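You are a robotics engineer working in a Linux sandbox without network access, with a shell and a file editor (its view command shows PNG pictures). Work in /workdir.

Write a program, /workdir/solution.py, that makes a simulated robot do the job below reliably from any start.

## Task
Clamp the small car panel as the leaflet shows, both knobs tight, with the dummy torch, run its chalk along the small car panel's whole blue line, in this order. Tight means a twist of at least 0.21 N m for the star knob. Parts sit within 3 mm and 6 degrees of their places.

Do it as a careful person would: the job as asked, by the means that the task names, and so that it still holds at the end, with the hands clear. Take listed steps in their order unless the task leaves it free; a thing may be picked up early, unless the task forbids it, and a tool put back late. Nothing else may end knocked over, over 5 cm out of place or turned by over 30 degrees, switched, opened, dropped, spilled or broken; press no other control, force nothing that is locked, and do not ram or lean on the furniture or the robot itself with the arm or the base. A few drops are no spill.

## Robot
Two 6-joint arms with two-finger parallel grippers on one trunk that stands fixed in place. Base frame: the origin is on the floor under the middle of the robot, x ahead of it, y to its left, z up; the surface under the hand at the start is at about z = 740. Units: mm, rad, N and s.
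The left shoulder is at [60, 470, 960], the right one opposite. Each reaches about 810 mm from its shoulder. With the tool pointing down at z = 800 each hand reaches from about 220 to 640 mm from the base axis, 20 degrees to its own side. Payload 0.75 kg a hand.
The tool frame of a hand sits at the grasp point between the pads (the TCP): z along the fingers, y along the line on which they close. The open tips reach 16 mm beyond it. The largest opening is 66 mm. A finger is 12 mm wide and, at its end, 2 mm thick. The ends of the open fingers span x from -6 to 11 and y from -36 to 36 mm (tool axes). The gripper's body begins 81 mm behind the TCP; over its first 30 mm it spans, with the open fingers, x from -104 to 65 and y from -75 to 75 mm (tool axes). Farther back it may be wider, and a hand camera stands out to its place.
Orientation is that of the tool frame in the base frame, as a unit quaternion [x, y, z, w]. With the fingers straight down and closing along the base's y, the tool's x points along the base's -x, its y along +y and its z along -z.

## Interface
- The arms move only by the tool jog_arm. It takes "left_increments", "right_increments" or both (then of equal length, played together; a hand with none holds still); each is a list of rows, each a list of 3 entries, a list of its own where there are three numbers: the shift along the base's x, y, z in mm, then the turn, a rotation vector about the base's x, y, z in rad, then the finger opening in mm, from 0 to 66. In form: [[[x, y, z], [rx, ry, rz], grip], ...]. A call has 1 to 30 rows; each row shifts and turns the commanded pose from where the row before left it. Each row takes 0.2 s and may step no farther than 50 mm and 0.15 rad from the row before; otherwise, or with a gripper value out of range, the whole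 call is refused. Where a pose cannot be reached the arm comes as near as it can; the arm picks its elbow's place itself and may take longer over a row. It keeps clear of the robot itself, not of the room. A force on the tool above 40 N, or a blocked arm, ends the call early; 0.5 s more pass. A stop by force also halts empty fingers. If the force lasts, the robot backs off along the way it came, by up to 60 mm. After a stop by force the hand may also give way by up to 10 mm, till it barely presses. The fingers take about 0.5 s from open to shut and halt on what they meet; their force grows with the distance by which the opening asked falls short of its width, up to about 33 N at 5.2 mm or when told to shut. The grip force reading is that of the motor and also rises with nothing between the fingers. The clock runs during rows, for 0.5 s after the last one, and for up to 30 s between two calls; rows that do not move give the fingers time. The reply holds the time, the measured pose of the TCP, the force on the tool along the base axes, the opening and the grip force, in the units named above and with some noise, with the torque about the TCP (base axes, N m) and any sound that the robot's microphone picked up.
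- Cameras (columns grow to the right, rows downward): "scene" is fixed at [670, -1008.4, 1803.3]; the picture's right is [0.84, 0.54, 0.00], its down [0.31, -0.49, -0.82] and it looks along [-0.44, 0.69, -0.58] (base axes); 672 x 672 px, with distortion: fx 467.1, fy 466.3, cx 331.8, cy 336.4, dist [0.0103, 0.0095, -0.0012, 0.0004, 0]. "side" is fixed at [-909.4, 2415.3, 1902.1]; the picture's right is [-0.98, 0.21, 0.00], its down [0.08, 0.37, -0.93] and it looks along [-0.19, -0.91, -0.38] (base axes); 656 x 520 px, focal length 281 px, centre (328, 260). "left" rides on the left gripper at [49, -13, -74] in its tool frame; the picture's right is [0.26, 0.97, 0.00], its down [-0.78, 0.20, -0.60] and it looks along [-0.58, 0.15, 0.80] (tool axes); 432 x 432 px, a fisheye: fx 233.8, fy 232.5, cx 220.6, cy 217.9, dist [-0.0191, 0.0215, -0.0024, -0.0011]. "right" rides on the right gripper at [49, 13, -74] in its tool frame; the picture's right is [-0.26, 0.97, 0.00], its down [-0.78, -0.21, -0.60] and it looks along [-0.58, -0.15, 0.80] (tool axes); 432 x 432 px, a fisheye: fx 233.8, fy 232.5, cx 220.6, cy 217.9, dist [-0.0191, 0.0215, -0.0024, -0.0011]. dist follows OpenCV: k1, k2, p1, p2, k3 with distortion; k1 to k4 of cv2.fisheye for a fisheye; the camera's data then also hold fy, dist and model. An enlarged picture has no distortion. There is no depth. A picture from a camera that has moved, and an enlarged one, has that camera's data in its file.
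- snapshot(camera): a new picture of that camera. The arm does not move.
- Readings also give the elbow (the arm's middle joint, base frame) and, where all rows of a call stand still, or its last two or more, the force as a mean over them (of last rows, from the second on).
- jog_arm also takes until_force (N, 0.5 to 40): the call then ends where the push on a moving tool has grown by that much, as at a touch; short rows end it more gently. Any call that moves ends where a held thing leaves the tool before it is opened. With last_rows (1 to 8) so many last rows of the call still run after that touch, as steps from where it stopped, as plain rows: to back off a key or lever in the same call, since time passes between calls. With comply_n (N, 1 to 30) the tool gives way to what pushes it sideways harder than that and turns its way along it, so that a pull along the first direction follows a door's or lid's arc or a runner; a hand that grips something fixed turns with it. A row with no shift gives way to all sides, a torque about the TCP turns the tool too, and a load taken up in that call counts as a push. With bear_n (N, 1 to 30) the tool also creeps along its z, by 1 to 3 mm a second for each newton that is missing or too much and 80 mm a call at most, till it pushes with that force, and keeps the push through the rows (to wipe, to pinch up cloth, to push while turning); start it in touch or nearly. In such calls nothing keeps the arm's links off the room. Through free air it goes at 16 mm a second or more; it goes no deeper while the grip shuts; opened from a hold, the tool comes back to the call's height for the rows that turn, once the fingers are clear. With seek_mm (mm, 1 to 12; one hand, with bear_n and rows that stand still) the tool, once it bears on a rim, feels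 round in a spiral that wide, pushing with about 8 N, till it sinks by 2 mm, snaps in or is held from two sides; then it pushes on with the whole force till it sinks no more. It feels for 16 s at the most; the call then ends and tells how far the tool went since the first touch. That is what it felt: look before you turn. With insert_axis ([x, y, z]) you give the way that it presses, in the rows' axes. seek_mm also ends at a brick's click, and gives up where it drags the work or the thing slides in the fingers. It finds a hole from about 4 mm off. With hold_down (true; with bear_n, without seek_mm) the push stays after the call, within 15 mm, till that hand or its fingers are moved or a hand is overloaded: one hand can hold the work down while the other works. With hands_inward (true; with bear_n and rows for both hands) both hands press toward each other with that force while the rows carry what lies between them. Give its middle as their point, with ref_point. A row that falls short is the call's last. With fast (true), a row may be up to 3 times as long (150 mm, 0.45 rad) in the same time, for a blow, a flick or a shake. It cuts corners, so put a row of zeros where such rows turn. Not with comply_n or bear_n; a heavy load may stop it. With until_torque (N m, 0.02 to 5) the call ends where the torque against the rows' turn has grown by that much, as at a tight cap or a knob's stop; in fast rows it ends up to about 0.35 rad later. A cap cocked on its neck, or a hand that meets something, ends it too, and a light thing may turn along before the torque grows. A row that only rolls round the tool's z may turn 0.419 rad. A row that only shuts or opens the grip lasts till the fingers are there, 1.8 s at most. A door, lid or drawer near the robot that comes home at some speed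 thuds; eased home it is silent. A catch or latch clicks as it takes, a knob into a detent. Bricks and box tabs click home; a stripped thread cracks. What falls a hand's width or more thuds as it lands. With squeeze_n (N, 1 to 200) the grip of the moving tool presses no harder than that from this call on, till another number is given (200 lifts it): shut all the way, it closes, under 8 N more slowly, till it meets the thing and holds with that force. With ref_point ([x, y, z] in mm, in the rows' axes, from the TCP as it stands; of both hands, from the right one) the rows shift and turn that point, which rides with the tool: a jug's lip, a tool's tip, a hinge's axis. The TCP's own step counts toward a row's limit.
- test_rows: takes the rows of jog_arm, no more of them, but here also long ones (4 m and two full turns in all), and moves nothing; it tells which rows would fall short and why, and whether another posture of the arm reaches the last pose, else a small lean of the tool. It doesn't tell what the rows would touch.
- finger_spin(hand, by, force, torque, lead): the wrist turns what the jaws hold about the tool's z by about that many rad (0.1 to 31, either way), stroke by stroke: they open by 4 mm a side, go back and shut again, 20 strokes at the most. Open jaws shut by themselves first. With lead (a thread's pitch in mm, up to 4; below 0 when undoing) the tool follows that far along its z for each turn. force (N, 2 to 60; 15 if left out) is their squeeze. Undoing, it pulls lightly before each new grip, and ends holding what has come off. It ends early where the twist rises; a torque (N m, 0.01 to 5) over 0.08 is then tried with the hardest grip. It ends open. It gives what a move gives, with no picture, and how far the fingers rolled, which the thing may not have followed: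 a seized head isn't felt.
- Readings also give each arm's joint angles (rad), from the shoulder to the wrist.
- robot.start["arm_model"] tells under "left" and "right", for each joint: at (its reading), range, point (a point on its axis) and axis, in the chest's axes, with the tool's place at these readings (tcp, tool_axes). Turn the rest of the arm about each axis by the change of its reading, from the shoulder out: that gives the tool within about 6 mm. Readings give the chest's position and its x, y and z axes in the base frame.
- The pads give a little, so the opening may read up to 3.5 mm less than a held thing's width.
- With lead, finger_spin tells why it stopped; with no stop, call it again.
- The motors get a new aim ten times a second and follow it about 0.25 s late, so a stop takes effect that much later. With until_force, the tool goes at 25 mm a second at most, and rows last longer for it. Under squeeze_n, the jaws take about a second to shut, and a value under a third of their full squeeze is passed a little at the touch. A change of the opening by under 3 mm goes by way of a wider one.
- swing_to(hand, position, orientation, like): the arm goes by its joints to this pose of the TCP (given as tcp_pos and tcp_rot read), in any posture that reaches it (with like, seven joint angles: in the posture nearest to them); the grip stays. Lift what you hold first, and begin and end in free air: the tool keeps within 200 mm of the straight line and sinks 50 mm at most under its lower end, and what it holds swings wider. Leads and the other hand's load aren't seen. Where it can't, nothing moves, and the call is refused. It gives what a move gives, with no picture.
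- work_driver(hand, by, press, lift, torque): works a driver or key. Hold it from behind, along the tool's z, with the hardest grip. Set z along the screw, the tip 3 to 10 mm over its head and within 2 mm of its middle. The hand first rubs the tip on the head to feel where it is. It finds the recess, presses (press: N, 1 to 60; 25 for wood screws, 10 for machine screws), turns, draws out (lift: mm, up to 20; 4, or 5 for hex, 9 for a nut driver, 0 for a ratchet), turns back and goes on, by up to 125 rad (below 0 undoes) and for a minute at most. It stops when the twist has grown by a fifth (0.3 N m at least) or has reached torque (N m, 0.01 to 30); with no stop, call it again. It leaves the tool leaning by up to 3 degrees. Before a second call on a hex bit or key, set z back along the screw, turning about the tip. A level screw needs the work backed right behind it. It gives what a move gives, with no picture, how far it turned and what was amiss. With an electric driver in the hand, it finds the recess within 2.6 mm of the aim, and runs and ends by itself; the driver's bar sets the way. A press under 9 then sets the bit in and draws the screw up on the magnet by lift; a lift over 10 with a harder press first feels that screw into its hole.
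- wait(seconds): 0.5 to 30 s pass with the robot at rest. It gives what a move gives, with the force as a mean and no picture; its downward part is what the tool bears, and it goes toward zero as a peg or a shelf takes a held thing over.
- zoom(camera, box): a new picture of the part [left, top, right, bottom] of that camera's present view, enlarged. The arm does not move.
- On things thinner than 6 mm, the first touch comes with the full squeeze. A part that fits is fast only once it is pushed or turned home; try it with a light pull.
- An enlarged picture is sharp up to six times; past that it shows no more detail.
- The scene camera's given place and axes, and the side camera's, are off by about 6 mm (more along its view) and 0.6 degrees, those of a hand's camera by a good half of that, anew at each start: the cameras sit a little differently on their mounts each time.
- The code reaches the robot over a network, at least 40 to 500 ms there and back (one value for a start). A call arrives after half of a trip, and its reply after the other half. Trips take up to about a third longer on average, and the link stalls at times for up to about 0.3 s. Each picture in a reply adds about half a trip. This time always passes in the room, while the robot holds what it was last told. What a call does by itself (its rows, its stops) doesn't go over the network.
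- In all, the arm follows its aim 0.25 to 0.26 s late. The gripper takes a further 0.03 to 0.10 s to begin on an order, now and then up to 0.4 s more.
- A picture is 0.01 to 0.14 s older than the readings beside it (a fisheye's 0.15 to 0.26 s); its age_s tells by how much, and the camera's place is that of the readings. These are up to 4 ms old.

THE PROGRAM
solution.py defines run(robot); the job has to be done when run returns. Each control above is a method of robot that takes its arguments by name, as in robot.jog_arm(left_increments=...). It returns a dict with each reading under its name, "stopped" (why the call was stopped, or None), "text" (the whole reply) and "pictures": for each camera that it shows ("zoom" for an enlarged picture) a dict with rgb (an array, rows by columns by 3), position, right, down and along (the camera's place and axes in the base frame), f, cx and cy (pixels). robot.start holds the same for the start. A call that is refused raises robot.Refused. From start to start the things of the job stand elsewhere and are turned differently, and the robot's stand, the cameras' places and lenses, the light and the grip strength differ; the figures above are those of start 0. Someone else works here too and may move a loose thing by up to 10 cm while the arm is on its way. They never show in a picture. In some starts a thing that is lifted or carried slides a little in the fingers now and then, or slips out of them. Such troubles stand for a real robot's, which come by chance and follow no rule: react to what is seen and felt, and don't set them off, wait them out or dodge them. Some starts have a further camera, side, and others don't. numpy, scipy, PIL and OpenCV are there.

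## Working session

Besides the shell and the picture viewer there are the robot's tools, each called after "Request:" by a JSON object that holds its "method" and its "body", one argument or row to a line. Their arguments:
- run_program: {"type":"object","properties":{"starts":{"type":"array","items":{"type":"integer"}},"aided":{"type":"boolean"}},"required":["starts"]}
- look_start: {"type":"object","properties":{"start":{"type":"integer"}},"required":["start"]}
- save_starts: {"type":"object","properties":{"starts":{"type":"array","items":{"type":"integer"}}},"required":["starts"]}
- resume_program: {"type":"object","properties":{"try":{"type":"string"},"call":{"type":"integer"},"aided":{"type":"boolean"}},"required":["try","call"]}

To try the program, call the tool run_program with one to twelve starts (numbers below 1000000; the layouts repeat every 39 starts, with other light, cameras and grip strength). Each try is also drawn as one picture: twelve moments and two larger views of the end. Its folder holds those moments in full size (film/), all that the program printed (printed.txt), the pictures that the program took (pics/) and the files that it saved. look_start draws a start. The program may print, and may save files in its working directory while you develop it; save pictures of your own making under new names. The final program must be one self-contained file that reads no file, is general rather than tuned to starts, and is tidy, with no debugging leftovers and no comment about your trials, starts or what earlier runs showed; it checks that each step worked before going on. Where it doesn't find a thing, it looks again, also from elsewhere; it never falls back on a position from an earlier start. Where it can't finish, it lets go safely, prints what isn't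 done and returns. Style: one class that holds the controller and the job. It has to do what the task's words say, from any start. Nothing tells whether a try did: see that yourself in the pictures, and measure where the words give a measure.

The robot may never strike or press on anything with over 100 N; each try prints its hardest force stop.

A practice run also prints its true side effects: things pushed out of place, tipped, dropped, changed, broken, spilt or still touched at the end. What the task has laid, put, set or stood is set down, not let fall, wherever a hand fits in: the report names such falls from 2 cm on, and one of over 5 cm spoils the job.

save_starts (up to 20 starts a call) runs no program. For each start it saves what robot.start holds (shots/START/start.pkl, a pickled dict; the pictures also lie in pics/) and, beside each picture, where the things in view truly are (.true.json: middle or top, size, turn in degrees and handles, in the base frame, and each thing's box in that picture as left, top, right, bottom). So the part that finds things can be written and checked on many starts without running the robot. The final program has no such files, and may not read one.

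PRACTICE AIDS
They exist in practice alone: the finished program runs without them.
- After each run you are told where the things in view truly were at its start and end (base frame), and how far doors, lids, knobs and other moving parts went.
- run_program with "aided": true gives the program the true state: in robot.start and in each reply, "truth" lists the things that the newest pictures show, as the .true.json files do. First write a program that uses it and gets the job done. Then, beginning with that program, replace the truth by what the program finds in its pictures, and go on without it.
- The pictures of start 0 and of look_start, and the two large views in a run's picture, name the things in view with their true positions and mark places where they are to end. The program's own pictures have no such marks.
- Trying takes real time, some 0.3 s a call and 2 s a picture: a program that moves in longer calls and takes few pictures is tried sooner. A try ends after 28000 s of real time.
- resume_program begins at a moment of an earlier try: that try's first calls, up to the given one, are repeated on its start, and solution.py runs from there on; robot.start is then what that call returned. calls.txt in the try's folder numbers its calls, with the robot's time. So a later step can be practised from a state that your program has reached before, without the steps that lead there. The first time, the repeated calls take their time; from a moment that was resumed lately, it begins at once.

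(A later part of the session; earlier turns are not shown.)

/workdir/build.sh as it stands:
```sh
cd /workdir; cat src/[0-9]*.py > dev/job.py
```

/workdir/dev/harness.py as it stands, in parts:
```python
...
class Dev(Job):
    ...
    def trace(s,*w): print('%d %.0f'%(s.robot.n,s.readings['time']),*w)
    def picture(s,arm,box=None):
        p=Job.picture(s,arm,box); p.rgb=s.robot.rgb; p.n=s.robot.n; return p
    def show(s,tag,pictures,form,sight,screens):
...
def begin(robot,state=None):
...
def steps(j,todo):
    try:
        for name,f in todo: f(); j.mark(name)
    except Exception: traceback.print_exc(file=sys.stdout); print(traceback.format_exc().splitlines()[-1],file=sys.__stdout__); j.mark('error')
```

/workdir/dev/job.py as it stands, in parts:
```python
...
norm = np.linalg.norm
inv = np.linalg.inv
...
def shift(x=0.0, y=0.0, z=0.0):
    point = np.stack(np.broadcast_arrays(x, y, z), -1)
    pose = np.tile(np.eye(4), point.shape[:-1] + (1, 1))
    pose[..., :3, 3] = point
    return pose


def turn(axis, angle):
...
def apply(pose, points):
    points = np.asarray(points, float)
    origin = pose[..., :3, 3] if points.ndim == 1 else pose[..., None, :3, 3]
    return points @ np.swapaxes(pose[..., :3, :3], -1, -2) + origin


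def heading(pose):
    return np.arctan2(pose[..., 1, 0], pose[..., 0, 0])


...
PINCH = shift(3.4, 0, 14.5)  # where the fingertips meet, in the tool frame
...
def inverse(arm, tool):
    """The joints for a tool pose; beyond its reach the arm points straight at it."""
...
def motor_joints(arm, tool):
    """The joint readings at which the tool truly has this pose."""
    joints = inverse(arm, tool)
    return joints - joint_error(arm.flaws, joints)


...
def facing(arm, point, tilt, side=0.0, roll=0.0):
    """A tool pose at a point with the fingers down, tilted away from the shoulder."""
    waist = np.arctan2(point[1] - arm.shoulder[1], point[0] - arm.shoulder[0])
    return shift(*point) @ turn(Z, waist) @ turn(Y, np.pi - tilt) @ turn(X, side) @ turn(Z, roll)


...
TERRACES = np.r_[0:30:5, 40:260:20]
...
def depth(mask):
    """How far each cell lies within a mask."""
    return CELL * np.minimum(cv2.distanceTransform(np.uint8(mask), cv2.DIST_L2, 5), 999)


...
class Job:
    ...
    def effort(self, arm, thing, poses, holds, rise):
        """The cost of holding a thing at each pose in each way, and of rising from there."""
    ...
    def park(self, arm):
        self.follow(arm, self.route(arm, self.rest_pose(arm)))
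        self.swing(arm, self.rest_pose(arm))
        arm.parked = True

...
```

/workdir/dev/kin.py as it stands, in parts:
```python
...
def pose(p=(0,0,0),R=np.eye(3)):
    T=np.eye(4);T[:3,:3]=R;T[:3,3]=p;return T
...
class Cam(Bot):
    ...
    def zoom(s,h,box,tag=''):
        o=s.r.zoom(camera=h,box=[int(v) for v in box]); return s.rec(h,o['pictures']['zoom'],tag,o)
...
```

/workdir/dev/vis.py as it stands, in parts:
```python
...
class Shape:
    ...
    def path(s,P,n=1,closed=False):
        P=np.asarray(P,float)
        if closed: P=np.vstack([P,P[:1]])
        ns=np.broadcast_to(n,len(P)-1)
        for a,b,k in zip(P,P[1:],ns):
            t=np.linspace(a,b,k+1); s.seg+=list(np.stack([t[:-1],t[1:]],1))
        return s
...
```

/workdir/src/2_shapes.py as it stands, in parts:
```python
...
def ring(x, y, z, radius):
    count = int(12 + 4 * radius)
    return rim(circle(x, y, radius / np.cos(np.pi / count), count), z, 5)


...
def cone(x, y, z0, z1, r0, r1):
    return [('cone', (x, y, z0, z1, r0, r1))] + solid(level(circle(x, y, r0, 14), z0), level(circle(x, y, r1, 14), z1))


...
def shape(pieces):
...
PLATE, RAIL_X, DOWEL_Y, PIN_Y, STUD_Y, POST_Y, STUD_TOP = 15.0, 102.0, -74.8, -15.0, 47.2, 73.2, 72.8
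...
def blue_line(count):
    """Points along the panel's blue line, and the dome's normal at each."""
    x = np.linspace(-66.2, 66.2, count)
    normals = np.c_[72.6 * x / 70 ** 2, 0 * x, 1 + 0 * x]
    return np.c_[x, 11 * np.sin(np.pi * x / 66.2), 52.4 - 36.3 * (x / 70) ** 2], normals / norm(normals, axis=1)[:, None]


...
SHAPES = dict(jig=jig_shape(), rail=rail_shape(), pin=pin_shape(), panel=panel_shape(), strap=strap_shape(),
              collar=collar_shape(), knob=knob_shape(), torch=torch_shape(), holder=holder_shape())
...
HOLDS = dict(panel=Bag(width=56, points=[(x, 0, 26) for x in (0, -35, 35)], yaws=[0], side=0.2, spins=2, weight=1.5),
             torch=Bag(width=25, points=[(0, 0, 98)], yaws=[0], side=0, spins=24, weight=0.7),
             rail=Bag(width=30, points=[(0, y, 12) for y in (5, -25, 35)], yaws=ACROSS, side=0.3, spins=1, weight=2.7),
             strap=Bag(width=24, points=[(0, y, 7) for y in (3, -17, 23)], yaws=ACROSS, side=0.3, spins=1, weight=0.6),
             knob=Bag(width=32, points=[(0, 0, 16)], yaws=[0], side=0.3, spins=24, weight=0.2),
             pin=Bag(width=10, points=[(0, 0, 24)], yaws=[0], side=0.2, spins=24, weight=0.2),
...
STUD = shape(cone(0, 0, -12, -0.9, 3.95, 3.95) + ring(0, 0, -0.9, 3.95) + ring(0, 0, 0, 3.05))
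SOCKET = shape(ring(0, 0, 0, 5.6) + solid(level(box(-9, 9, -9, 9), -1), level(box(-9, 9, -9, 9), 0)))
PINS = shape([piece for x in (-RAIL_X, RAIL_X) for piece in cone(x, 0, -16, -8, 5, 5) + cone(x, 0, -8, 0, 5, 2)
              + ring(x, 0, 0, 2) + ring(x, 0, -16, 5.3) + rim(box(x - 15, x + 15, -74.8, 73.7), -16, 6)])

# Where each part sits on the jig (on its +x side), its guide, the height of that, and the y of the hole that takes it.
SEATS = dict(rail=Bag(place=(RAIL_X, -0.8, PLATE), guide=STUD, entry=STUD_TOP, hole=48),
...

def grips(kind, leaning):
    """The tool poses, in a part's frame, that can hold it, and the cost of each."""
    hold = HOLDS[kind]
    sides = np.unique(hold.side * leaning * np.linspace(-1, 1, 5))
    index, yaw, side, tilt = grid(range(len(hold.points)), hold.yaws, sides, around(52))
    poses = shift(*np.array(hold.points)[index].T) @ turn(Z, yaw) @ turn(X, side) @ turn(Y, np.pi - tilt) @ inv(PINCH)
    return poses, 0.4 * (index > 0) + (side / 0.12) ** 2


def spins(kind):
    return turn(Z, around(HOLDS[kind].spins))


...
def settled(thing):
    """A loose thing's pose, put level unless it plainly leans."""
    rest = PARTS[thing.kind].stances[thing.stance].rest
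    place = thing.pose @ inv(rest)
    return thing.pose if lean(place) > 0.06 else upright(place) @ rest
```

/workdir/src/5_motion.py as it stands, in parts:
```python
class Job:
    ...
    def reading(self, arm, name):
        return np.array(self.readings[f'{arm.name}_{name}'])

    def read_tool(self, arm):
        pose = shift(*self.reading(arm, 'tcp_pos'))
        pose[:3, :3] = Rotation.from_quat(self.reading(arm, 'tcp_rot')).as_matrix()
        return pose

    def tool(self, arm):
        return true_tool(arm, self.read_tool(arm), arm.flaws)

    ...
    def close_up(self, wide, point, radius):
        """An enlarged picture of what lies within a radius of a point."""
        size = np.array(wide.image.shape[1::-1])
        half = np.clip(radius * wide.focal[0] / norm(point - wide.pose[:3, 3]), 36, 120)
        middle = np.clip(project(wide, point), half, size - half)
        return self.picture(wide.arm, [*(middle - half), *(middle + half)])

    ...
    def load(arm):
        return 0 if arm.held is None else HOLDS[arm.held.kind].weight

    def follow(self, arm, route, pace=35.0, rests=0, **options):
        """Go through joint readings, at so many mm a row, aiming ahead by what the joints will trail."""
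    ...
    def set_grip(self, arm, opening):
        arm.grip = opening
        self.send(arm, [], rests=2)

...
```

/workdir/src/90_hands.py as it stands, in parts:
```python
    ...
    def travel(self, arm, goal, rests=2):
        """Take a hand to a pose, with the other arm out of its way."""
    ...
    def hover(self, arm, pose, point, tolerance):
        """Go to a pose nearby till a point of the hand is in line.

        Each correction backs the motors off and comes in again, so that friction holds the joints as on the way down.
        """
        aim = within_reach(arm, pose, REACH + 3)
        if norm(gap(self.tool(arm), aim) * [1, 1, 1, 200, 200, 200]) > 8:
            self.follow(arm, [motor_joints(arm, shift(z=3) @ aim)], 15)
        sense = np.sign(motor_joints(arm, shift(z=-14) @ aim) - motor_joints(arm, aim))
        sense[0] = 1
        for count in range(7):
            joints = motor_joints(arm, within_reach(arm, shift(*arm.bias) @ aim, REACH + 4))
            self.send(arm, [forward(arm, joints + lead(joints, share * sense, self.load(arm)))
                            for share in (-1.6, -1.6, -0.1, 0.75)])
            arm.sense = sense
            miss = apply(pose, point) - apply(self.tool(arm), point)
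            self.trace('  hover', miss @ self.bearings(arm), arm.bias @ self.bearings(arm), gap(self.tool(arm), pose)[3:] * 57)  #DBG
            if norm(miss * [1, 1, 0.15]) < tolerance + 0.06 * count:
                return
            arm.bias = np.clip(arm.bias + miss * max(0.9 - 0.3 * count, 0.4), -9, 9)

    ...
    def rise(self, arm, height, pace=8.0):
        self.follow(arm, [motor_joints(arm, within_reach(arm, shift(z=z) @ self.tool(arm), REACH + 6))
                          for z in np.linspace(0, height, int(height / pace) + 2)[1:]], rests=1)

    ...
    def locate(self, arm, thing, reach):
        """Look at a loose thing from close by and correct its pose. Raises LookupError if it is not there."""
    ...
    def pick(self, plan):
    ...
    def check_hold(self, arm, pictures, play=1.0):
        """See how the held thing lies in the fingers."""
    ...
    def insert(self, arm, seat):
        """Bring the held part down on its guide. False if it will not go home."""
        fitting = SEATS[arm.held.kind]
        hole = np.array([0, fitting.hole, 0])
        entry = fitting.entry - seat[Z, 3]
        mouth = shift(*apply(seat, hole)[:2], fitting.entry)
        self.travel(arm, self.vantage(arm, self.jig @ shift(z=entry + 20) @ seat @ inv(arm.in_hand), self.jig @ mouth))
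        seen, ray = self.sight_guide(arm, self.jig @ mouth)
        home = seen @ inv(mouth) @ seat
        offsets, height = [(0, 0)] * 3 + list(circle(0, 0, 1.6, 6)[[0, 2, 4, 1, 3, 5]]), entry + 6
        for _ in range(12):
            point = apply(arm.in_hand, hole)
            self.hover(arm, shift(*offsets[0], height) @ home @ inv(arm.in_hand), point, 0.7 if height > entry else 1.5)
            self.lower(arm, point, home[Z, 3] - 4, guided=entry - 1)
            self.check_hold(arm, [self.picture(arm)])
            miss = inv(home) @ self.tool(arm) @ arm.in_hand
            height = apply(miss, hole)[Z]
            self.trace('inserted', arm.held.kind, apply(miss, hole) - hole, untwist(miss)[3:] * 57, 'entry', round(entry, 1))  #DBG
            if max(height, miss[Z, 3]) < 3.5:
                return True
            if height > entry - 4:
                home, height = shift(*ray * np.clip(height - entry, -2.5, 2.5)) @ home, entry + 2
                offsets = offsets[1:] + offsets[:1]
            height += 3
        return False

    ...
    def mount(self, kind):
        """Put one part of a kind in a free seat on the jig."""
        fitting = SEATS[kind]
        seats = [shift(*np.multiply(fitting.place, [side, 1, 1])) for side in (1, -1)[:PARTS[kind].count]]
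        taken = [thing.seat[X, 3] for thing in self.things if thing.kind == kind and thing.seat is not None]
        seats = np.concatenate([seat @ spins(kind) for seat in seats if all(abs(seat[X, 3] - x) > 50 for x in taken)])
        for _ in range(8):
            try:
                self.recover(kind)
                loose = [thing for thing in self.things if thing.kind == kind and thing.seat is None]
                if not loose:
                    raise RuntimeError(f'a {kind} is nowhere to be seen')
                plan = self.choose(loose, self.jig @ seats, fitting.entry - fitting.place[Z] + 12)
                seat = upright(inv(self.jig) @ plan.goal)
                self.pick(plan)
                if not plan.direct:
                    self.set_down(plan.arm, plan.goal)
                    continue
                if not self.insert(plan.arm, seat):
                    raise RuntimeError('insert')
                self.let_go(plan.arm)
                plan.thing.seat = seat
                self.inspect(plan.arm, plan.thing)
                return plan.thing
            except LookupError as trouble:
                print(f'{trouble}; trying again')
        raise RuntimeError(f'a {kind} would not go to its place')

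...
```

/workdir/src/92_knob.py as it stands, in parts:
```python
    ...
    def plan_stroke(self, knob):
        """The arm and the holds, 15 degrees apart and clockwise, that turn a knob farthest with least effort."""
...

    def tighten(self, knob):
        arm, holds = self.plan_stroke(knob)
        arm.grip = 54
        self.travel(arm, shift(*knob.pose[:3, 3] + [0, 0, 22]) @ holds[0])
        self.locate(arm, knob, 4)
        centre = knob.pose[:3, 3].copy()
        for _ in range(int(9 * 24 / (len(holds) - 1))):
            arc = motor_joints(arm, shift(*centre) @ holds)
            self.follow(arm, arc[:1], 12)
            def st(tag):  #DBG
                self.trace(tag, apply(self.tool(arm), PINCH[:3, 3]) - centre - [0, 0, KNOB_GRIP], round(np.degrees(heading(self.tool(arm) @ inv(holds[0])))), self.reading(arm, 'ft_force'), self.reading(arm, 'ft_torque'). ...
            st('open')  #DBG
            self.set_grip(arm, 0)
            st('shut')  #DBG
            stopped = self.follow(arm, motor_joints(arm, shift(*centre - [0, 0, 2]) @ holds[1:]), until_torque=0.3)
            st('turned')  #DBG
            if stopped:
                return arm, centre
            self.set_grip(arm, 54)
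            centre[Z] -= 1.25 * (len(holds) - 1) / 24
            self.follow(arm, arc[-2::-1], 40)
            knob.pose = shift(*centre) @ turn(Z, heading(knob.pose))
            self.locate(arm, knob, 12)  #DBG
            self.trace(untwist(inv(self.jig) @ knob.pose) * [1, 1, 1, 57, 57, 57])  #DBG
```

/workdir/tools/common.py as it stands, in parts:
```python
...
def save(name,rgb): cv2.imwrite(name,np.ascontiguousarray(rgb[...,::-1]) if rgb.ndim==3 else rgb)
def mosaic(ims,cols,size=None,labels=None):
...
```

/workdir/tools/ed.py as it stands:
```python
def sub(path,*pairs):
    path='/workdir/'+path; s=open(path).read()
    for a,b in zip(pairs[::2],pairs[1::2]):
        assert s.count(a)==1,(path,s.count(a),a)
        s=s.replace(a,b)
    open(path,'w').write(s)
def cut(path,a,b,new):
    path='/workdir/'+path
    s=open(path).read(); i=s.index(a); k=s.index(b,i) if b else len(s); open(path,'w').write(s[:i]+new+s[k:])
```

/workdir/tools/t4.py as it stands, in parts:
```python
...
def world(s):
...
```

```bash
cd /workdir && ls runs/025_start11 && grep -nE "more|STOP|stroke plan" runs/025_start11/log.txt | cut -c1-220 && grep -B4 -A3 STOP runs/025_start11/log.txt | cut -c1-260 | head -40; cat runs/025_start11/printed.txt | tail -5
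```

```text
calls.txt
dbg
film
film.png
log.txt
mark_knob1.pkl
mark_knob2.pkl
mark_t1.pkl
mark_t2.pkl
pics
printed.txt
solution.py
88:626 964 stroke plan right 3.7 120 tilt 40
184:   [760] STOP jog_arm stopped in row 3 (right hand): the torque grew by the amount asked; the commanded pose is now the measured one
207:761 1284 more 0 0.4 [-6.  -3.9  0.6] [0.09, 0.25, -0.14] 31.3 [-69.0, 119.0]  
208:762 1285 more 1 -1.6 [ 7.1  5.8 -4.2] [-0.08, 0.09, 0.28] 31.3 [-71.0, 119.0]  
209:763 1287 more 2 -5.0 [ 8.2  5.5 -3.3] [-0.08, 0.03, 0.32] 31.3 [-74.0, 119.0]  
210:764 1289 more 3 -8.1 [ 6.5  3.7 -3.5] [-0.06, -0.02, 0.29] 31.3 [-77.0, 119.0]  
211:765 1291 more 4 -11.6 [ 5.1  3.8 -3.3] [-0.11, 0.05, 0.33] 31.3 [-79.0, 119.0]  
212:766 1292 more 5 -15.1 [ 6.8  4.6 -4. ] [-0.1, 0.02, 0.34] 31.5 [-82.0, 119.0]  
213:767 1294 more 6 -18.7 [ 6.4  4.6 -3. ] [-0.03, 0.18, 0.34] 31.6 [-83.0, 119.0]  
214:768 1296 more 7 -22.7 [ 7.2  5.2 -4.3] [0.05, 0.37, 0.38] 32.2 [-83.0, 119.0]  
215:769 1298 more 8 -25.5 [ 6.3  6.  -3.5] [-0.18, 0.05, 0.32] 32.2 [-83.0, 119.0]  
216:770 1300 more 9 -29.6 [ 7.4  6.2 -4. ] [-0.02, 0.36, 0.3] 32.3 [-84.0, 119.0]  
217:771 1301 more 10 -32.7 [ 5.8  4.6 -3.8] [0.0, 0.37, 0.28] 32.3 [-84.0, 119.0]  
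218:772 1303 more 11 -36.4 [ 3.1  1.9 -3.3] [-0.1, 0.18, 0.03] 32.2 [-84.0, 119.0]  
219:773 1305 more 12 -40.0 [ 2.3  1.4 -3.2] [0.13, 0.01, -0.02] 31.7 [-84.0, 119.0]  
220:774 1307 more 13 -43.7 [ 2.4  1.9 -1. ] [-0.07, 0.47, 0.19] 31.4 [-84.0, 119.0]  
222:777 1312 stroke plan left 1.5 240 tilt 17
273:   [866] STOP jog_arm stopped in row 10 (left hand): the torque grew by the amount asked; the commanded pose is now the measured one
296:867 1576 more 0 0.7 [-4.4  5.  -5.8] [0.11, 0.03, -0.08] 31.3 [-84.0, 96.0] , 1.0]] 
297:868 1578 more 1 -1.2 [ 4.8 -4.8 -8.6] [0.17, 0.08, 0.32] 31.3 [-84.0, 96.0] , 1.0]] 
298:869 1579 more 2 -4.3 [ 3.9 -3.7 -8.5] [-0.08, -0.01, 0.3] 31.4 [-84.0, 94.0] , 1.0]] 
299:870 1581 more 3 -7.8 [ 3.4 -4.  -6.7] [-0.03, 0.01, 0.37] 31.4 [-84.0, 92.0]  
300:871 1583 more 4 -10.9 [ 2.9 -4.  -7.8] [-0.1, 0.1, 0.38] 31.5 [-84.0, 92.0]  
301:872 1585 more 5 -14.5 [ 2.9 -3.2 -6.4] [0.01, 0.14, 0.39] 31.1 [-84.0, 90.0]  
302:873 1587 more 6 -18.3 [ 1.3 -4.1 -7.7] [-0.07, 0.15, 0.19] 31.0 [-84.0, 90.0]  
303:874 1588 more 7 -22.1 [ 1.2 -2.3 -7.1] [0.12, 0.06, 0.17] 30.8 [-84.0, 90.0]  
304:875 1590 more 8 -25.3 [-1.1 -3.1 -5.7] [0.17, 0.19, 0.26] 30.6 [-84.0, 90.0] , 1.0]] 
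305:876 1592 more 9 -28.9 [-0.7 -3.3 -4.5] [0.26, 0.17, 0.31] 30.0 [-84.0, 90.0] , 1.0]] 
306:877 1594 more 10 -32.2 [-2.6 -2.6 -4.9] [0.25, 0.17, 0.34] 30.0 [-84.0, 89.0] , 1.0]] 
307:878 1596 more 11 -36.2 [-5.9  0.6 -4.5] [0.03, 0.06, 0.12] 28.9 [-84.0, 89.0] , 1.0]] 
308:879 1597 more 12 -39.5 [-6.2  0.3 -3.4] [0.25, 0.2, 0.16] 27.6 [-84.0, 89.0] , 1.0]] 
309:880 1599 more 13 -42.9 [-8.3  2.6 -1.6] [0.2, 0.21, 0.22] 26.6 [-84.0, 89.0] , 1.0]] 
757 1276 locate knob 0.77 [-0.1  0.1 -0.5  0.4 -0.1  2.3]
757 1276 [-102.9   47.4   58.5    0.2   -0.1 -149.3]
758 1278 open [ 0.1  1.5 -4.1] 0 [ 3.3  3.  -1.9] [-0.01, -0.02, 0.0] 54.3
759 1280 shut [-0.3  1.4 -3.7] 0 [ 2.2  2.5 -0.3] [0.05, 0.26, -0.05] 31.4
   [760] STOP jog_arm stopped in row 3 (right hand): the torque grew by the amount asked; the commanded pose is now the measured one
760 1282 turned [-0.5  1.4 -3.4] -9 [-3.  -0.1  0.8] [0.18, -0.21, -0.42] 31.4
time: 1281.8
left_tcp_pos: [288.3, 470.5, 1026.5]
--
863 1566 locate knob 0.8 [-0.2  0.8 -0.8 -0.3  0.   0.4]
863 1566 [101.4  46.9  57.2  -0.3   0.4 -71.6]
864 1568 open [ 0.8 -2.8  0.6] -1 [ 0.2 -2.1  1.4] [0.05, -0.04, -0.04] 54.2
865 1570 shut [-0.1 -2.4  0.1] 0 [-2.2  0.4  1.3] [-0.11, -0.17, -0.05] 31.4
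   [866] STOP jog_arm stopped in row 10 (left hand): the torque grew by the amount asked; the commanded pose is now the measured one
866 1574 turned [-2.7 -1.4  0.1] -40 [-0.8  2.9 -2.1] [0.0, -0.08, -0.39] 31.4
time: 1574.2
left_tcp_pos: [471.4, 185.9, 828.1]
MARK knob1 call 570
MARK knob2 call 626
MARK t2 call 777
MARK t1 call 883
```

```bash
cd /workdir && cat tools/ed.py tools/m.py; grep MARK runs/020_start2/log.txt; ls runs/002_start0/pics runs/003_start0/pics | head -60
```

```text
def sub(path,*pairs):
    path='/workdir/'+path; s=open(path).read()
    for a,b in zip(pairs[::2],pairs[1::2]):
        assert s.count(a)==1,(path,s.count(a),a)
        s=s.replace(a,b)
    open(path,'w').write(s)
def cut(path,a,b,new):
    path='/workdir/'+path
    s=open(path).read(); i=s.index(a); k=s.index(b,i) if b else len(s); open(path,'w').write(s[:i]+new+s[k:])
import sys; from common import *
d=sys.argv[1]; cols=int(sys.argv[2]); size=int(sys.argv[3]); ims=[]
files=sorted(glob.glob(f'/workdir/runs/{d}/dbg/*.jpg'))
for a in sys.argv[4:]:
    lo,hi=(a.split('-')*2)[:2]
    ims+=[cv2.imread(f)[...,::-1] for f in files if int(lo)<=int(f[-8:-4])<=int(hi)]
save('/workdir/tmp/a.png',mosaic(ims,cols,size))
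61 124 MARK survey real 142 cpu 22
115 194 MARK rail1 real 217 cpu 23
214 338 MARK rail2 real 388 cpu 25
283 435 MARK pin1 real 509 cpu 27
345 519 MARK pin2 real 605 cpu 29
387 577 MARK panel1 real 669 cpu 30
450 669 MARK strap1 real 802 cpu 34
520 768 MARK strap2 real 942 cpu 36
566 829 MARK collar1 real 1031 cpu 39
690 1003 MARK collar2 real 1361 cpu 42
runs/002_start0/pics:
000_left.json
000_left.png
000_right.json
000_right.png
000_scene.json
000_scene.png
000_side.json
000_side.png
001_zoom.json
001_zoom.png
002_zoom.json
002_zoom.png
003_zoom.json
003_zoom.png
004_zoom.json
004_zoom.png
005_zoom.json
005_zoom.png
006_zoom.json
006_zoom.png

runs/003_start0/pics:
000_left.json
000_left.png
000_right.json
000_right.png
000_scene.json
000_scene.png
000_side.json
000_side.png
053_left.json
053_left.png
056_left.json
056_left.png
057_zoom.json
057_zoom.png
058_zoom.json
058_zoom.png
059_zoom.json
059_zoom.png
060_zoom.json
060_zoom.png
061_zoom.json
061_zoom.png
```

```bash
cd /workdir/tools && python3 -c "
from common import *
fs=sorted(glob.glob('/workdir/runs/002_start0/pics/*zoom.png'))+sorted(glob.glob('/workdir/runs/003_start0/pics/*zoom.png'))
save('/workdir/tmp/a.png',mosaic([cv2.imread(f)[...,::-1] for f in fs],4,400))"
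```

```text
(no output)
```

View /workdir/tmp/a.png

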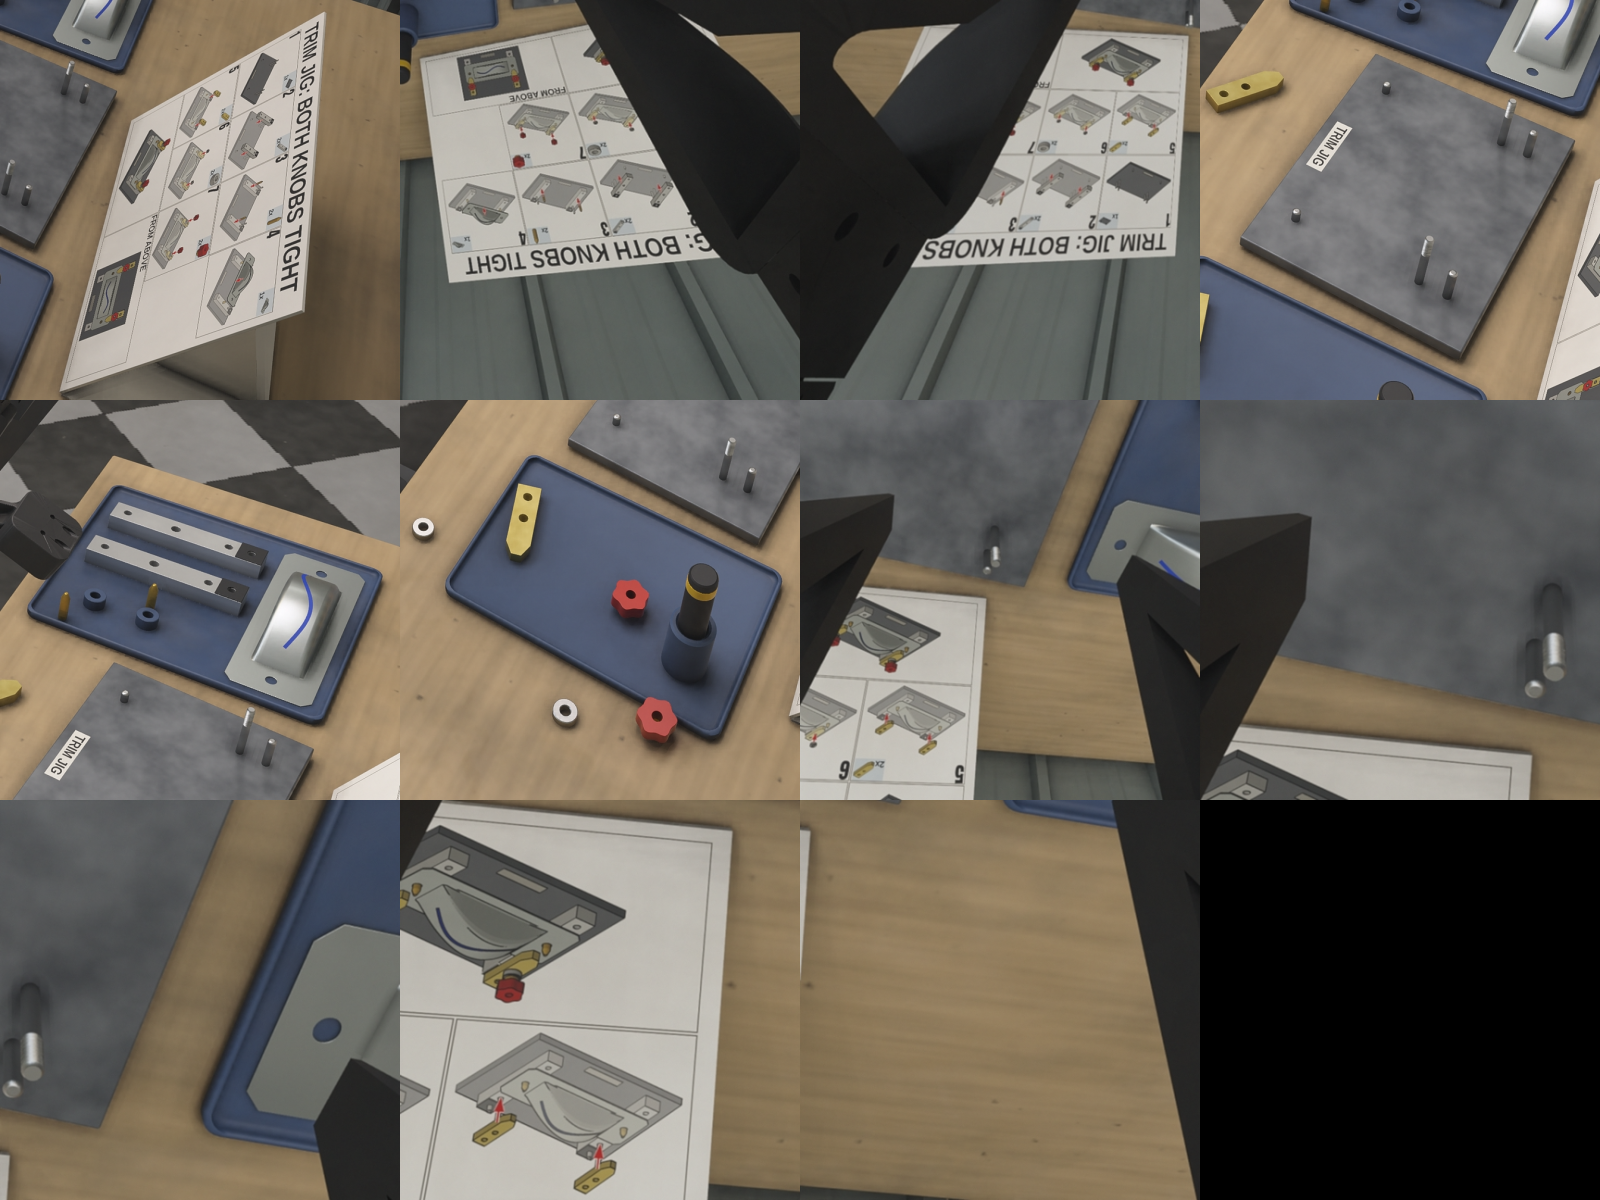

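```bash
cd /workdir && cat > tmp/e.py <<'EOF'
import sys; sys.path.insert(0,'/workdir/tools')
from ed import *
cut('src/2_shapes.py',"# Where each part sits on the jig","def grips",'''MOUTH = shape(cone(0, 0, -15, 0, 18, 18) + ring(0, 0, 0, 18) + ring(0, 0, 0, 14))

# Where each part sits on the jig (on its +x side), its guide, how far that stands above the seat, and the y of the
# hole that takes it.
SEATS = dict(rail=Bag(place=(RAIL_X, -0.8, PLATE), guide=STUD, entry=STUD_TOP - PLATE, hole=48),
             pin=Bag(place=(RAIL_X, PIN_Y, PLATE), guide=SOCKET, entry=20, hole=0),
             panel=Bag(place=(0, PIN_Y, 35), guide=PINS, entry=16, hole=0),
             strap=Bag(place=(RAIL_X, 45.6, 37), guide=STUD, entry=STUD_TOP - 37, hole=1.6),
             collar=Bag(place=(RAIL_X, STUD_Y, 49), guide=STUD, entry=STUD_TOP - 49, hole=0),
             knob=Bag(place=(RAIL_X, STUD_Y, 64.5), guide=STUD, entry=STUD_TOP - 64.5, hole=0),
             torch=Bag(guide=MOUTH, entry=60, hole=0))
RELAY_COST = 2.5
WIGGLE = np.outer([1, 1, 0, -1, -1, 0], [0, 4, 0]).tolist() + np.outer([1, 1, 0, -1, -1, 0], [1.5, 0, 0]).tolist()
COLLAR_TOP, KNOB_GRIP, KNOB_GAPE, PITCH = 57.0, 15.0, 54.0, 1.25
TIGHT = 0.21  # N m


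''')
sub('src/2_shapes.py',"-16, 6)])\n\nMOUTH","-16, 6)])\nMOUTH","points=[(0, 0, 98)]","points=[(0, 0, 76)]")
sub('src/90_hands.py',"-0.1, 0.75)","-0.1, 0.87)",
"""        entry = fitting.entry - seat[Z, 3]
        mouth = shift(*apply(seat, hole)[:2], fitting.entry)
""","""        entry = fitting.entry
        mouth = shift(*apply(seat, hole) + [0, 0, entry])
""","fitting.entry - fitting.place[Z] + 12","fitting.entry + 12")
cut('src/92_knob.py',"    def tighten",None,'''    def stroke(self, arm, centre, holds, pace, **options):
        """Grip a knob, turn it through the holds and let go. True if it stood up to the torque asked."""
        arc = motor_joints(arm, shift(*centre) @ holds)
        self.follow(arm, arc[:1], 25)
        self.set_grip(arm, 0)
        def st(tag):  #DBG
            self.trace(tag, apply(self.tool(arm), PINCH[:3, 3]) - centre - [0, 0, KNOB_GRIP], round(np.degrees(heading(self.tool(arm) @ inv(holds[0])))), self.reading(arm, 'ft_force'), self.reading(arm, 'ft_torque').tolist(), self.reading(arm, 'width'), [(t['yaw'], t['centre'][2]) for t in self.robot.truth if 'knob' in t['name']])  #DBG
        st('  shut')  #DBG
        if abs(self.reading(arm, 'width') - HOLDS['knob'].width) > 4:
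            self.set_grip(arm, KNOB_GAPE)
            raise LookupError('the fingers missed the knob')
        stopped = self.follow(arm, motor_joints(arm, shift(*centre - [0, 0, 1.5]) @ holds[1:]), pace, **options)
        st('  turned')  #DBG
        firm = 'torque' in (stopped or '')
        if firm:
            last = shift(*centre) @ turn(Z, -0.3) @ shift(*-centre) @ self.tool(arm)
            self.follow(arm, [motor_joints(arm, last)], 12)
            st('  more')  #DBG
        self.set_grip(arm, KNOB_GAPE)
        reached = norm(arc - inverse(arm, self.read_tool(arm)), axis=1).argmin()
        self.follow(arm, arc[reached::-1], 40)
        return firm

    def tighten(self, knob):
        """Screw a knob down till it has twice in a row stood up to more than the twist asked."""
        arm, holds = self.plan_stroke(knob)
        arm.grip = KNOB_GAPE
        self.travel(arm, shift(*knob.pose[:3, 3] + [0, 0, 22]) @ holds[0])
        self.locate(arm, knob, 4)
        thread, firm = SEATS['knob'].place[Z] - COLLAR_TOP, 0
        while thread > -4 * PITCH:
            centre = np.r_[knob.pose[:2, 3], self.jig[Z, 3] + COLLAR_TOP + max(thread, 0)]
            arc = holds[:3] if firm else holds
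            thread -= PITCH * (len(arc) - 1) / 24
            feel = dict(until_torque=1.25 * TIGHT) if thread < PITCH / 2 else {}
            firm = firm + 1 if self.stroke(arm, centre, arc, 12 if firm else 35, **feel) else 0
            if firm == 2:
                return self.rise(arm, 40)
        raise RuntimeError('a knob would not come tight')

''')
EOF
python3 tmp/e.py && cat > src/93_chalk.py <<'EOF'
    # ------------------------------------------------------------ the torch

    def plan_chalk(self, torch, poses):
        """Choose the arm and the hold that draw the torch from its holder and lead it through poses."""
        holds, turns = grips('torch', False)[0], spins('torch')
        takes = np.array([self.effort(arm, torch, settled(torch) @ turns, holds, 75) for arm in self.arms])
        leads = np.array([self.effort(arm, torch, poses[:, None] @ turns, holds, 20).max(0) for arm in self.arms])
        # The torch cannot pivot between fingers that close along the line.
        totals = takes.min(1)[:, None] + leads + 3 * turns[:, Y, Y, None] ** 2
        if np.isinf(totals.min()):
            raise RuntimeError('no hand can lead the torch along the line')
        side, spin, hold = np.unravel_index(totals.argmin(), totals.shape)
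        self.trace('== plan chalk', self.arms[side].name, totals.min(), 'spin', 15 * spin, 'tilt', round(np.degrees(-np.arcsin(holds[hold][2, 0]))))  #DBG
        return Bag(thing=torch, arm=self.arms[side], hold=turns[takes[side, :, hold].argmin()] @ holds[hold],
                   lead=turns[spin] @ holds[hold])

EOF
sh build.sh && cat > solution.py <<'EOF'
import sys; sys.path.insert(0,'/workdir/dev')
from harness import *
def run(robot):
    j=begin(robot,'020_start11/mark_collar2.pkl')
    def take():
        torch=[t for t in j.things if t.kind=='torch'][0]
        P=j.jig@shift(*SEATS['panel'].place)
        poses=P@shift(*blue_line(7)[0].T)
        plan=j.plan=j.plan_chalk(torch,poses); del j.plan; j.cplan=plan
        j.pick(plan); arm=plan.arm
        j.travel(arm,shift(z=25)@poses[3]@plan.lead)
        p=j.picture(arm); tip=(j.tool(arm)@arm.in_hand)[:3,3]
        z=j.close_up(p,tip+[0,0,15],30); j.check_hold(arm,[p,z])
    steps(j,[('torch',take)])
EOF
```

```text
(no output)
```

Request:
{"method": "resume_program", "body": {
  "try": "020_start11",
  "call": 540,
  "aided": true
}}

```text
start 11: the program ran to its end; ended at 841 s after 1 calls; force stops 0; side effects: none; picture: runs/026_start11/film.png
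truly, at the start (base frame, mm): trim jig middle [520.0, 89.0, 777.0], turned 89.0 degrees; jig rail middle [393.0, 486.0, 756.0], turned -94.0 degrees; locating pin middle [325.0, 101.0, 758.0], turned 115.0 degrees; jig rail middle [387.0, 411.0, 756.0], turned -94.0 degrees; locating pin middle [276.0, 135.0, 758.0], turned -119.0 degrees; small car panel middle [535.0, 404.0, 771.0], turned -94.0 degrees; jig strap middle [463.0, -343.0, 746.0], turned -69.0 degrees; jig strap middle [299.0, 14.0, 746.0], turned 77.0 degrees; thrust collar middle [435.0, -232.0, 749.0], turned 95.0 degrees; thrust collar middle [396.0, -177.0, 749.0], turned -176.0 degrees; star knob middle [372.0, 162.0, 751.0], turned 22.0 degrees; star knob middle [351.0, -55.0, 751.0], turned 134.0 degrees; dummy torch middle [504.0, -225.0, 810.0], turned -90.0 degrees; blue clamp tray middle [420.0, -185.0, 772.0], turned -90.0 degrees; blue panel tray middle [435.0, 412.0, 749.0], turned -94.0 degrees; black plug middle [493.0, -495.0, 749.0], turned -90.0 degrees
truly, at the end (base frame, mm): trim jig middle [520.0, 89.0, 777.0], turned 89.0 degrees; jig rail middle [522.0, 191.0, 766.0], turned 89.0 degrees; locating pin middle [534.0, -14.0, 773.0], turned 131.0 degrees; jig rail middle [520.0, -14.0, 766.0], turned 89.0 degrees; locating pin middle [536.0, 190.0, 773.0], turned 88.0 degrees; small car panel middle [535.0, 88.0, 801.0], turned 90.0 degrees; jig strap middle [473.0, -13.0, 783.0], turned 89.0 degrees; jig strap middle [476.0, 191.0, 783.0], turned 89.0 degrees; thrust collar middle [471.0, -13.0, 793.0], turned 155.0 degrees; thrust collar middle [474.0, 191.0, 793.0], turned -176.0 degrees; star knob middle [372.0, 162.0, 751.0], turned 22.0 degrees; star knob middle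 [351.0, -55.0, 751.0], turned 134.0 degrees; dummy torch middle [504.0, -225.0, 810.0], turned -90.0 degrees; blue panel tray middle [435.0, 412.0, 749.0], turned -94.0 degrees; black hose middle [358.0, -545.0, 744.0]; jig leaflet middle [759.0, 23.0, 873.0], turned -89.0 degrees
RuntimeError: no hand can lead the torch along the line
MARK error call 541
```

```bash
cd /workdir && cat tools/t4.py && cat > tools/st.py <<'EOF'
import sys; sys.path.insert(0,'/workdir/dev')
from harness import *
np.set_printoptions(precision=1,suppress=True,linewidth=220)
def state(f):
    j=Dev.__new__(Dev); n,d=pickle.load(open('/workdir/runs/'+f,'rb')); vars(j).update(d); j.robot=Bag(n=n,truth=[])
    j.room=np.dstack([depth(j.heights<j.table+step) for step in TERRACES]); return j
EOF
cd tools; python3 -c "
from st import *
j=state('020_start11/mark_collar2.pkl')
torch=[t for t in j.things if t.kind=='torch'][0]; print(torch.pose)
P=j.jig@shift(*SEATS['panel'].place)
poses=P@shift(*blue_line(7)[0].T)
holds, turns = grips('torch', False)[0], spins('torch')
for arm in j.arms:
  print(j.effort(arm, torch, settled(torch) @ turns, holds, 75).min(0))
  print(j.effort(arm, torch, poses[:, None] @ turns, holds, 20).max(0).min(0))
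"
```

```text
from off import *
def world(s):
    class R: start=load_start(s)
    j=Job(R); tr=truth(s); j.trace=lambda *w:0
    get=lambda n:[t for t in tr if t['name']==n]
    j.jig=true_pose(get('trim jig')[0])
    for t in tr:
        if t['name'] in KIND: j.things.append(Bag(kind=KIND[t['name']],pose=true_pose(t),seat=None,stance=0,failed=[]))
        if t['name']=='dummy torch': j.things.append(Bag(kind='holder',pose=true_pose(t),seat=None))
    fp=lambda ts: j.footprints([(Bag(corners=level(box(-t['size'][0]/2,t['size'][0]/2,-t['size'][1]/2,t['size'][1]/2),0)),true_pose(t)) for t in ts],0)
    j.trays=fp(get('blue clamp tray')+get('blue panel tray')); j.bare=~fp(get('jig leaflet'))
    j.bench=MAP_X>min(t.pose[0,3] for t in j.things)-35
    j.ground=740+5.0*j.trays+PLATE*j.footprints(j.solids()[:1],0); j.map_heights()
    return j
def tilt_of(h): return np.degrees(-np.arcsin(h[2,0]))
if __name__=='__main__':
  for s in map(int,sys.argv[1:]):
    j=world(s); t0=time.time(); out=[]
    for kind,seat in SEATS.items():
        sides=[1,-1][:PARTS[kind].count]
        while sides:
            loose=[t for t in j.things if t.kind==kind and t.seat is None]
            if not loose: out.append(kind+'?'); break
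            T=np.array([j.jig@shift(*np.multiply(seat.place,[sd,1,1])) for sd in sides])
            T=(T[:,None]@spins(kind)).reshape(-1,4,4)
            for leaning in (0,1):
                p=min((j.plan(t,T,seat.entry-seat.place[2]+12,leaning) for t in loose),key=lambda p:p.cost)
                if p.cost<8: break
            if not np.isfinite(p.cost): out.append(kind.upper()+'!!'); loose[0].seat=shift(*np.multiply(seat.place,[sides.pop(),1,1])); continue
            out.append('%s:%s%.0f/%.0f%s'%(kind[:2],p.arm.name[0].upper(),tilt_of(p.hold),p.cost,('~%.2f'%p.hold[2,1] if abs(p.hold[2,1])>.01 else '')+('' if p.direct else '>')))
            if p.direct:
                p.thing.seat=inv(j.jig)@p.goal; sides.remove(1 if p.thing.seat[0,3]>-50 else -1)
                if kind=='knob':
                    p.thing.pose=p.goal; j.trace=lambda *w:out.append(str(w[1:]).replace('np.float64',''))
                    try: j.plan_stroke(p.thing)
                    except RuntimeError: out.append('STROKE!!')
            else: p.thing.pose=p.goal
    print(s,'%.0fs'%(time.time()-t0),*out,flush=True)
[[   1.    -0.     0.   505.8]
 [  -0.     1.     0.  -224.1]
 [  -0.    -0.     1.   742.9]
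 [   0.     0.     0.     1. ]]
[inf inf inf inf inf inf inf inf inf inf inf inf inf inf inf inf inf inf inf inf inf inf inf inf inf inf inf inf inf inf inf inf inf inf inf inf inf inf inf inf inf inf inf inf inf inf inf inf inf inf inf inf]
[inf inf inf inf 0.3 0.1 0.1 0.2 0.3 inf inf inf inf inf inf inf inf inf inf inf inf inf inf inf inf inf inf inf inf inf inf inf inf inf inf inf inf inf inf inf inf inf inf inf 1.3 1.1 0.9 0.8 1.3 3.5 inf inf]
[0.1 0.  0.  0.  0.  0.1 0.1 0.2 0.3 inf inf inf inf inf inf inf inf inf inf inf inf inf inf inf inf inf inf inf inf inf inf inf inf inf inf inf inf inf inf inf inf inf inf inf 1.3 1.1 0.9 0.8 0.6 0.4 0.3 0.2]
[inf inf inf inf inf inf inf inf inf inf inf inf inf inf inf inf inf inf inf inf inf inf inf inf inf inf inf inf inf inf inf inf inf inf inf inf inf inf inf inf inf inf inf inf inf inf inf inf inf inf inf inf]
```

```bash
cd /workdir/tools; sed -i 's/seat.entry-seat.place\[2\]+12/seat.entry+12/; s/for kind,seat in SEATS.items():/for kind,seat in list(SEATS.items())[:6]:/' t4.py; python3 -c "
from t4 import *
for s in range(20):
  j=world(s); T=[t for t in j.things if t.kind=='torch']
  L=apply(j.jig@shift(*SEATS['panel'].place),blue_line(7)[0])
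  print(s,j.jig[:2,3],round(np.degrees(heading(j.jig))),[t.pose[:2,3] for t in T],*['%s torch %s line %.0f..%.0f'%(a.name,[round(norm((t.pose[:3,3]-a.shoulder)[:2])) for t in T],*np.sort(norm((L-a.shoulder)[:,:2],axis=1))[[0,-1]]) for a in j.arms])
"
```

```text
0 [505.  -5.] -94 [array([ 581., -318.])] left torch [945] line 596..687 right torch [543] line 584..687
1 [496. 101.] -87 [array([ 540., -214.])] left torch [836] line 517..609 right torch [544] line 659..761
2 [532.  37.] -93 [array([ 554., -274.])] left torch [893] line 588..674 right torch [532] line 633..736
3 [520.  28.] -89 [array([ 554., -275.])] left torch [894] line 582..677 right torch [531] line 621..717
4 [511.  52.] -91 [array([ 565., -276.])] left torch [901] line 561..651 right torch [541] line 630..733
5 [536. -62.] -88 [array([ 552., -370.])] left torch [974] line 654..757 right torch [502] line 575..659
6 [455.  95.] -90 [array([ 511., -215.])] left torch [820] line 490..582 right torch [518] line 627..737
7 [505.  45.] -90 [array([ 554., -275.])] left torch [894] line 560..653 right torch [531] line 621..723
8 [620.  81.] 88 [array([ 610., -229.])] left torch [889] line 662..732 right torch [600] line 750..845
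9 [529.  46.] -96 [array([ 554., -274.])] left torch [893] line 583..662 right torch [531] line 636..744
10 [440.  45.] -88 [array([ 554., -275.])] left torch [894] line 510..614 right torch [531] line 580..685
11 [520.  89.] 89 [array([ 504., -225.])] left torch [825] line 571..652 right torch [507] line 683..786
12 [522.  38.] -88 [array([ 554., -275.])] left torch [894] line 576..671 right torch [531] line 630..726
13 [548.  51.] -92 [array([ 554., -274.])] left torch [893] line 592..676 right torch [531] line 655..756
14 [537.  34.] -86 [array([ 557., -286.])] left torch [905] line 589..686 right torch [530] line 639..730
15 [526. -58.] -95 [array([ 554., -375.])] left torch [979] line 649..741 right torch [503] line 565..662
16 [512.   1.] -89 [array([ 558., -321.])] left torch [935] line 594..692 right torch [520] line 596..691
17 [511.  89.] -1 [array([ 508., -224.])] left torch [826] line 551..652 right torch [511] line 667..750
18 [524.  -9.] 19 [array([ 567., -316.])] left torch [935] line 656..710 right torch [530] line 588..708
19 [495.  34.] -88 [array([ 554., -275.])] left torch [894] line 558..657 right torch [531] line 608..706
```

```bash
cd /workdir && sed -i 's/points=\[(0, 0, 76)\]/points=[(0, 0, 105)]/' src/2_shapes.py && sh build.sh && cat > solution.py <<'EOF'
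import sys; sys.path.insert(0,'/workdir/dev')
from harness import *
def run(robot):
    j=begin(robot,'020_start11/mark_collar2.pkl')
    def take():
        torch=[t for t in j.things if t.kind=='torch'][0]
        P=j.jig@shift(*SEATS['panel'].place)
        poses=P@shift(*blue_line(7)[0].T)
        plan=j.cplan=j.plan_chalk(torch,poses[:4])
        j.pick(plan); arm=plan.arm
        j.travel(arm,shift(z=25)@poses[3]@plan.lead)
        p=j.picture(arm); tip=(j.tool(arm)@arm.in_hand)[:3,3]
        z=j.close_up(p,tip+[0,0,15],30); j.check_hold(arm,[p,z])
        c=robot.start['pictures'] if robot.start.get('pictures') else None
        c=j.robot.snapshot(camera='scene')['pictures']['scene']
        d=tip+[0,0,50]-c['position']; u=c['cx']+c['f']*(d@c['right'])/(d@c['along']); v=c['cy']+c['f']*(d@c['down'])/(d@c['along'])
        j.robot.zoom(camera='scene',box=[int(u-45),int(v-45),int(u+45),int(v+45)])
        L=j.arms[0]
        j.follow(L,[motor_joints(L,facing(L,tip+[-110,130,70],1.3))],rests=3)
        p=j.picture(L); z=j.close_up(p,tip+[0,0,40],70); z2=j.close_up(p,tip+[0,0,10],20)
        j.show('tip',[p,z,z2],SHAPES['torch'],Bag(pose=j.tool(arm)@arm.in_hand,score=0),[])
        j.park(L)
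    steps(j,[('torch',take)])
EOF
```

```text
(no output)
```

Request:
{"method": "resume_program", "body": {
  "try": "020_start11",
  "call": 540,
  "aided": true
}}

```text
start 11: the program ran to its end; ended at 909 s after 34 calls; force stops 0; side effects: none; picture: runs/027_start11/film.png
truly, at the start (base frame, mm): trim jig middle [520.0, 89.0, 777.0], turned 89.0 degrees; jig rail middle [393.0, 486.0, 756.0], turned -94.0 degrees; locating pin middle [325.0, 101.0, 758.0], turned 115.0 degrees; jig rail middle [387.0, 411.0, 756.0], turned -94.0 degrees; locating pin middle [276.0, 135.0, 758.0], turned -119.0 degrees; small car panel middle [535.0, 404.0, 771.0], turned -94.0 degrees; jig strap middle [463.0, -343.0, 746.0], turned -69.0 degrees; jig strap middle [299.0, 14.0, 746.0], turned 77.0 degrees; thrust collar middle [435.0, -232.0, 749.0], turned 95.0 degrees; thrust collar middle [396.0, -177.0, 749.0], turned -176.0 degrees; star knob middle [372.0, 162.0, 751.0], turned 22.0 degrees; star knob middle [351.0, -55.0, 751.0], turned 134.0 degrees; dummy torch middle [504.0, -225.0, 810.0], turned -90.0 degrees; blue clamp tray middle [420.0, -185.0, 772.0], turned -90.0 degrees; blue panel tray middle [435.0, 412.0, 749.0], turned -94.0 degrees; black plug middle [493.0, -495.0, 749.0], turned -90.0 degrees
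truly, at the end (base frame, mm): trim jig middle [520.0, 89.0, 777.0], turned 89.0 degrees; jig rail middle [522.0, 191.0, 766.0], turned 89.0 degrees; locating pin middle [534.0, -14.0, 773.0], turned 131.0 degrees; jig rail middle [520.0, -14.0, 766.0], turned 89.0 degrees; locating pin middle [536.0, 190.0, 773.0], turned 88.0 degrees; small car panel middle [535.0, 88.0, 801.0], turned 90.0 degrees; jig strap middle [473.0, -13.0, 783.0], turned 89.0 degrees; jig strap middle [476.0, 191.0, 783.0], turned 89.0 degrees; thrust collar middle [471.0, -13.0, 793.0], turned 155.0 degrees; thrust collar middle [474.0, 191.0, 793.0], turned -176.0 degrees; dummy torch middle [528.0, 88.0, 904.0], turned -164.0 degrees; jig leaflet middle [759.0, 23.0, 873.0], turned -89.0 degrees; blue panel tray middle [435.0, 412.0, 749.0], turned -94.0 degrees; blue clamp tray middle [420.0, -185.0, 772.0], turned -90.0 degrees
MARK torch call 574
```

```bash
cd /workdir/tools && cat ../runs/027_start11/log.txt | cut -c1-170; python3 -c "
from common import *
fs=sorted(glob.glob('/workdir/runs/027_start11/pics/*.png'))[-7:]; del fs[2]; print(fs)
save('/workdir/tmp/a.png',mosaic([cv2.imread(f)[...,::-1] for f in fs],3,520))"
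```

```text
resume: time 839.4 saved 839.4
540 839 == plan chalk right 2.8864703952453215 spin 300 tilt 55
540 839 route 0.6 1 [474. 192. 854.] [ 290.  470. 1042.] [ 290.  470. 1030.]
542 844 route 0.6 1 [ 291. -468. 1025.] [ 508. -234.  935.] [ 508. -234.  923.]
544 850 locate torch 0.66 [ 1.   3.2  1.6  0.7 -0.8  0. ]
546 854   hover [-0.8  1.4 -0.5] [0. 0. 0.] [0.3 0.4 0.2]
547 855   hover [-0.1  0.2 -0.1] [-0.7  1.2 -0.4] [0.4 0.4 0.1]
548 855 locate torch 0.67 [-0.4  0.3  0.2 -0.1  0.1 -0. ]
549 858   hover [-0.1  0.4 -0.3] [-0.7  1.2 -0.4] [0.5 0.5 0.2]
550 858 locate torch 0.68 [ 0.2 -0.1  0.1 -0.1 -0.1 -0. ]
550 858   lower [  0.    0.  -32.9] [0. 0.] [ 1.3 -0.1  1.1]
551 860   lower [  0.2  -0.1 -27.1] [ 0.6 -0.8] [ 0.4 -0.6  1.7]
552 861   lower [ -0.2  -0.2 -22.4] [ 1.  -0.4] [ 0.6 -0.4  2.1]
553 862   lower [  0.3  -0.1 -17.1] [ 0.3 -0.5] [ 1.7 -0.9  1.7]
554 863   lower [  0.3  -0.3 -12.5] [-0.3  0.1] [ 1.  -0.1  1.4]
555 864   lower [ 0.1 -0.  -7. ] [ 0.5 -0.4] [ 1.9 -0.1  2. ]
556 866   lower [ 0.  -0.2 -2.2] [ 0.5 -0.1] [ 1.5 -0.2  2.2]
557 867   lower [-0.1 -0.1  0.2] [-0.2 -0.2] [ 1.  -0.6  1.5]
558 868 gripped 23.7 [-0.6  0.7  0.5  0.2 -0.4  0.3]
560 872 held torch 0.68 [-0.5 -1.5  0.7 -0.8  0.5 -0. ] w 23.7
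560 872 route 5.6 11 [ 511. -230. 1020.] [ 526.   82. 1019.] [528.  85. 967.]
563 880 held torch 0.77 [-2.  -1.  -0.3 -0.6  1.1  0. ] w 23.7
570 893 route 0.6 1 [423. 217. 926.] [ 290.  470. 1042.] [ 290.  470. 1030.]
574 909 MARK torch real 114 cpu 1
['/workdir/runs/027_start11/pics/614_right.png', '/workdir/runs/027_start11/pics/615_zoom.png', '/workdir/runs/027_start11/pics/617_zoom.png', '/workdir/runs/027_start11/pics/620_left.png', '/workdir/runs/027_start11/pics/621_zoom.png', '/workdir/runs/027_start11/pics/622_zoom.png']
```

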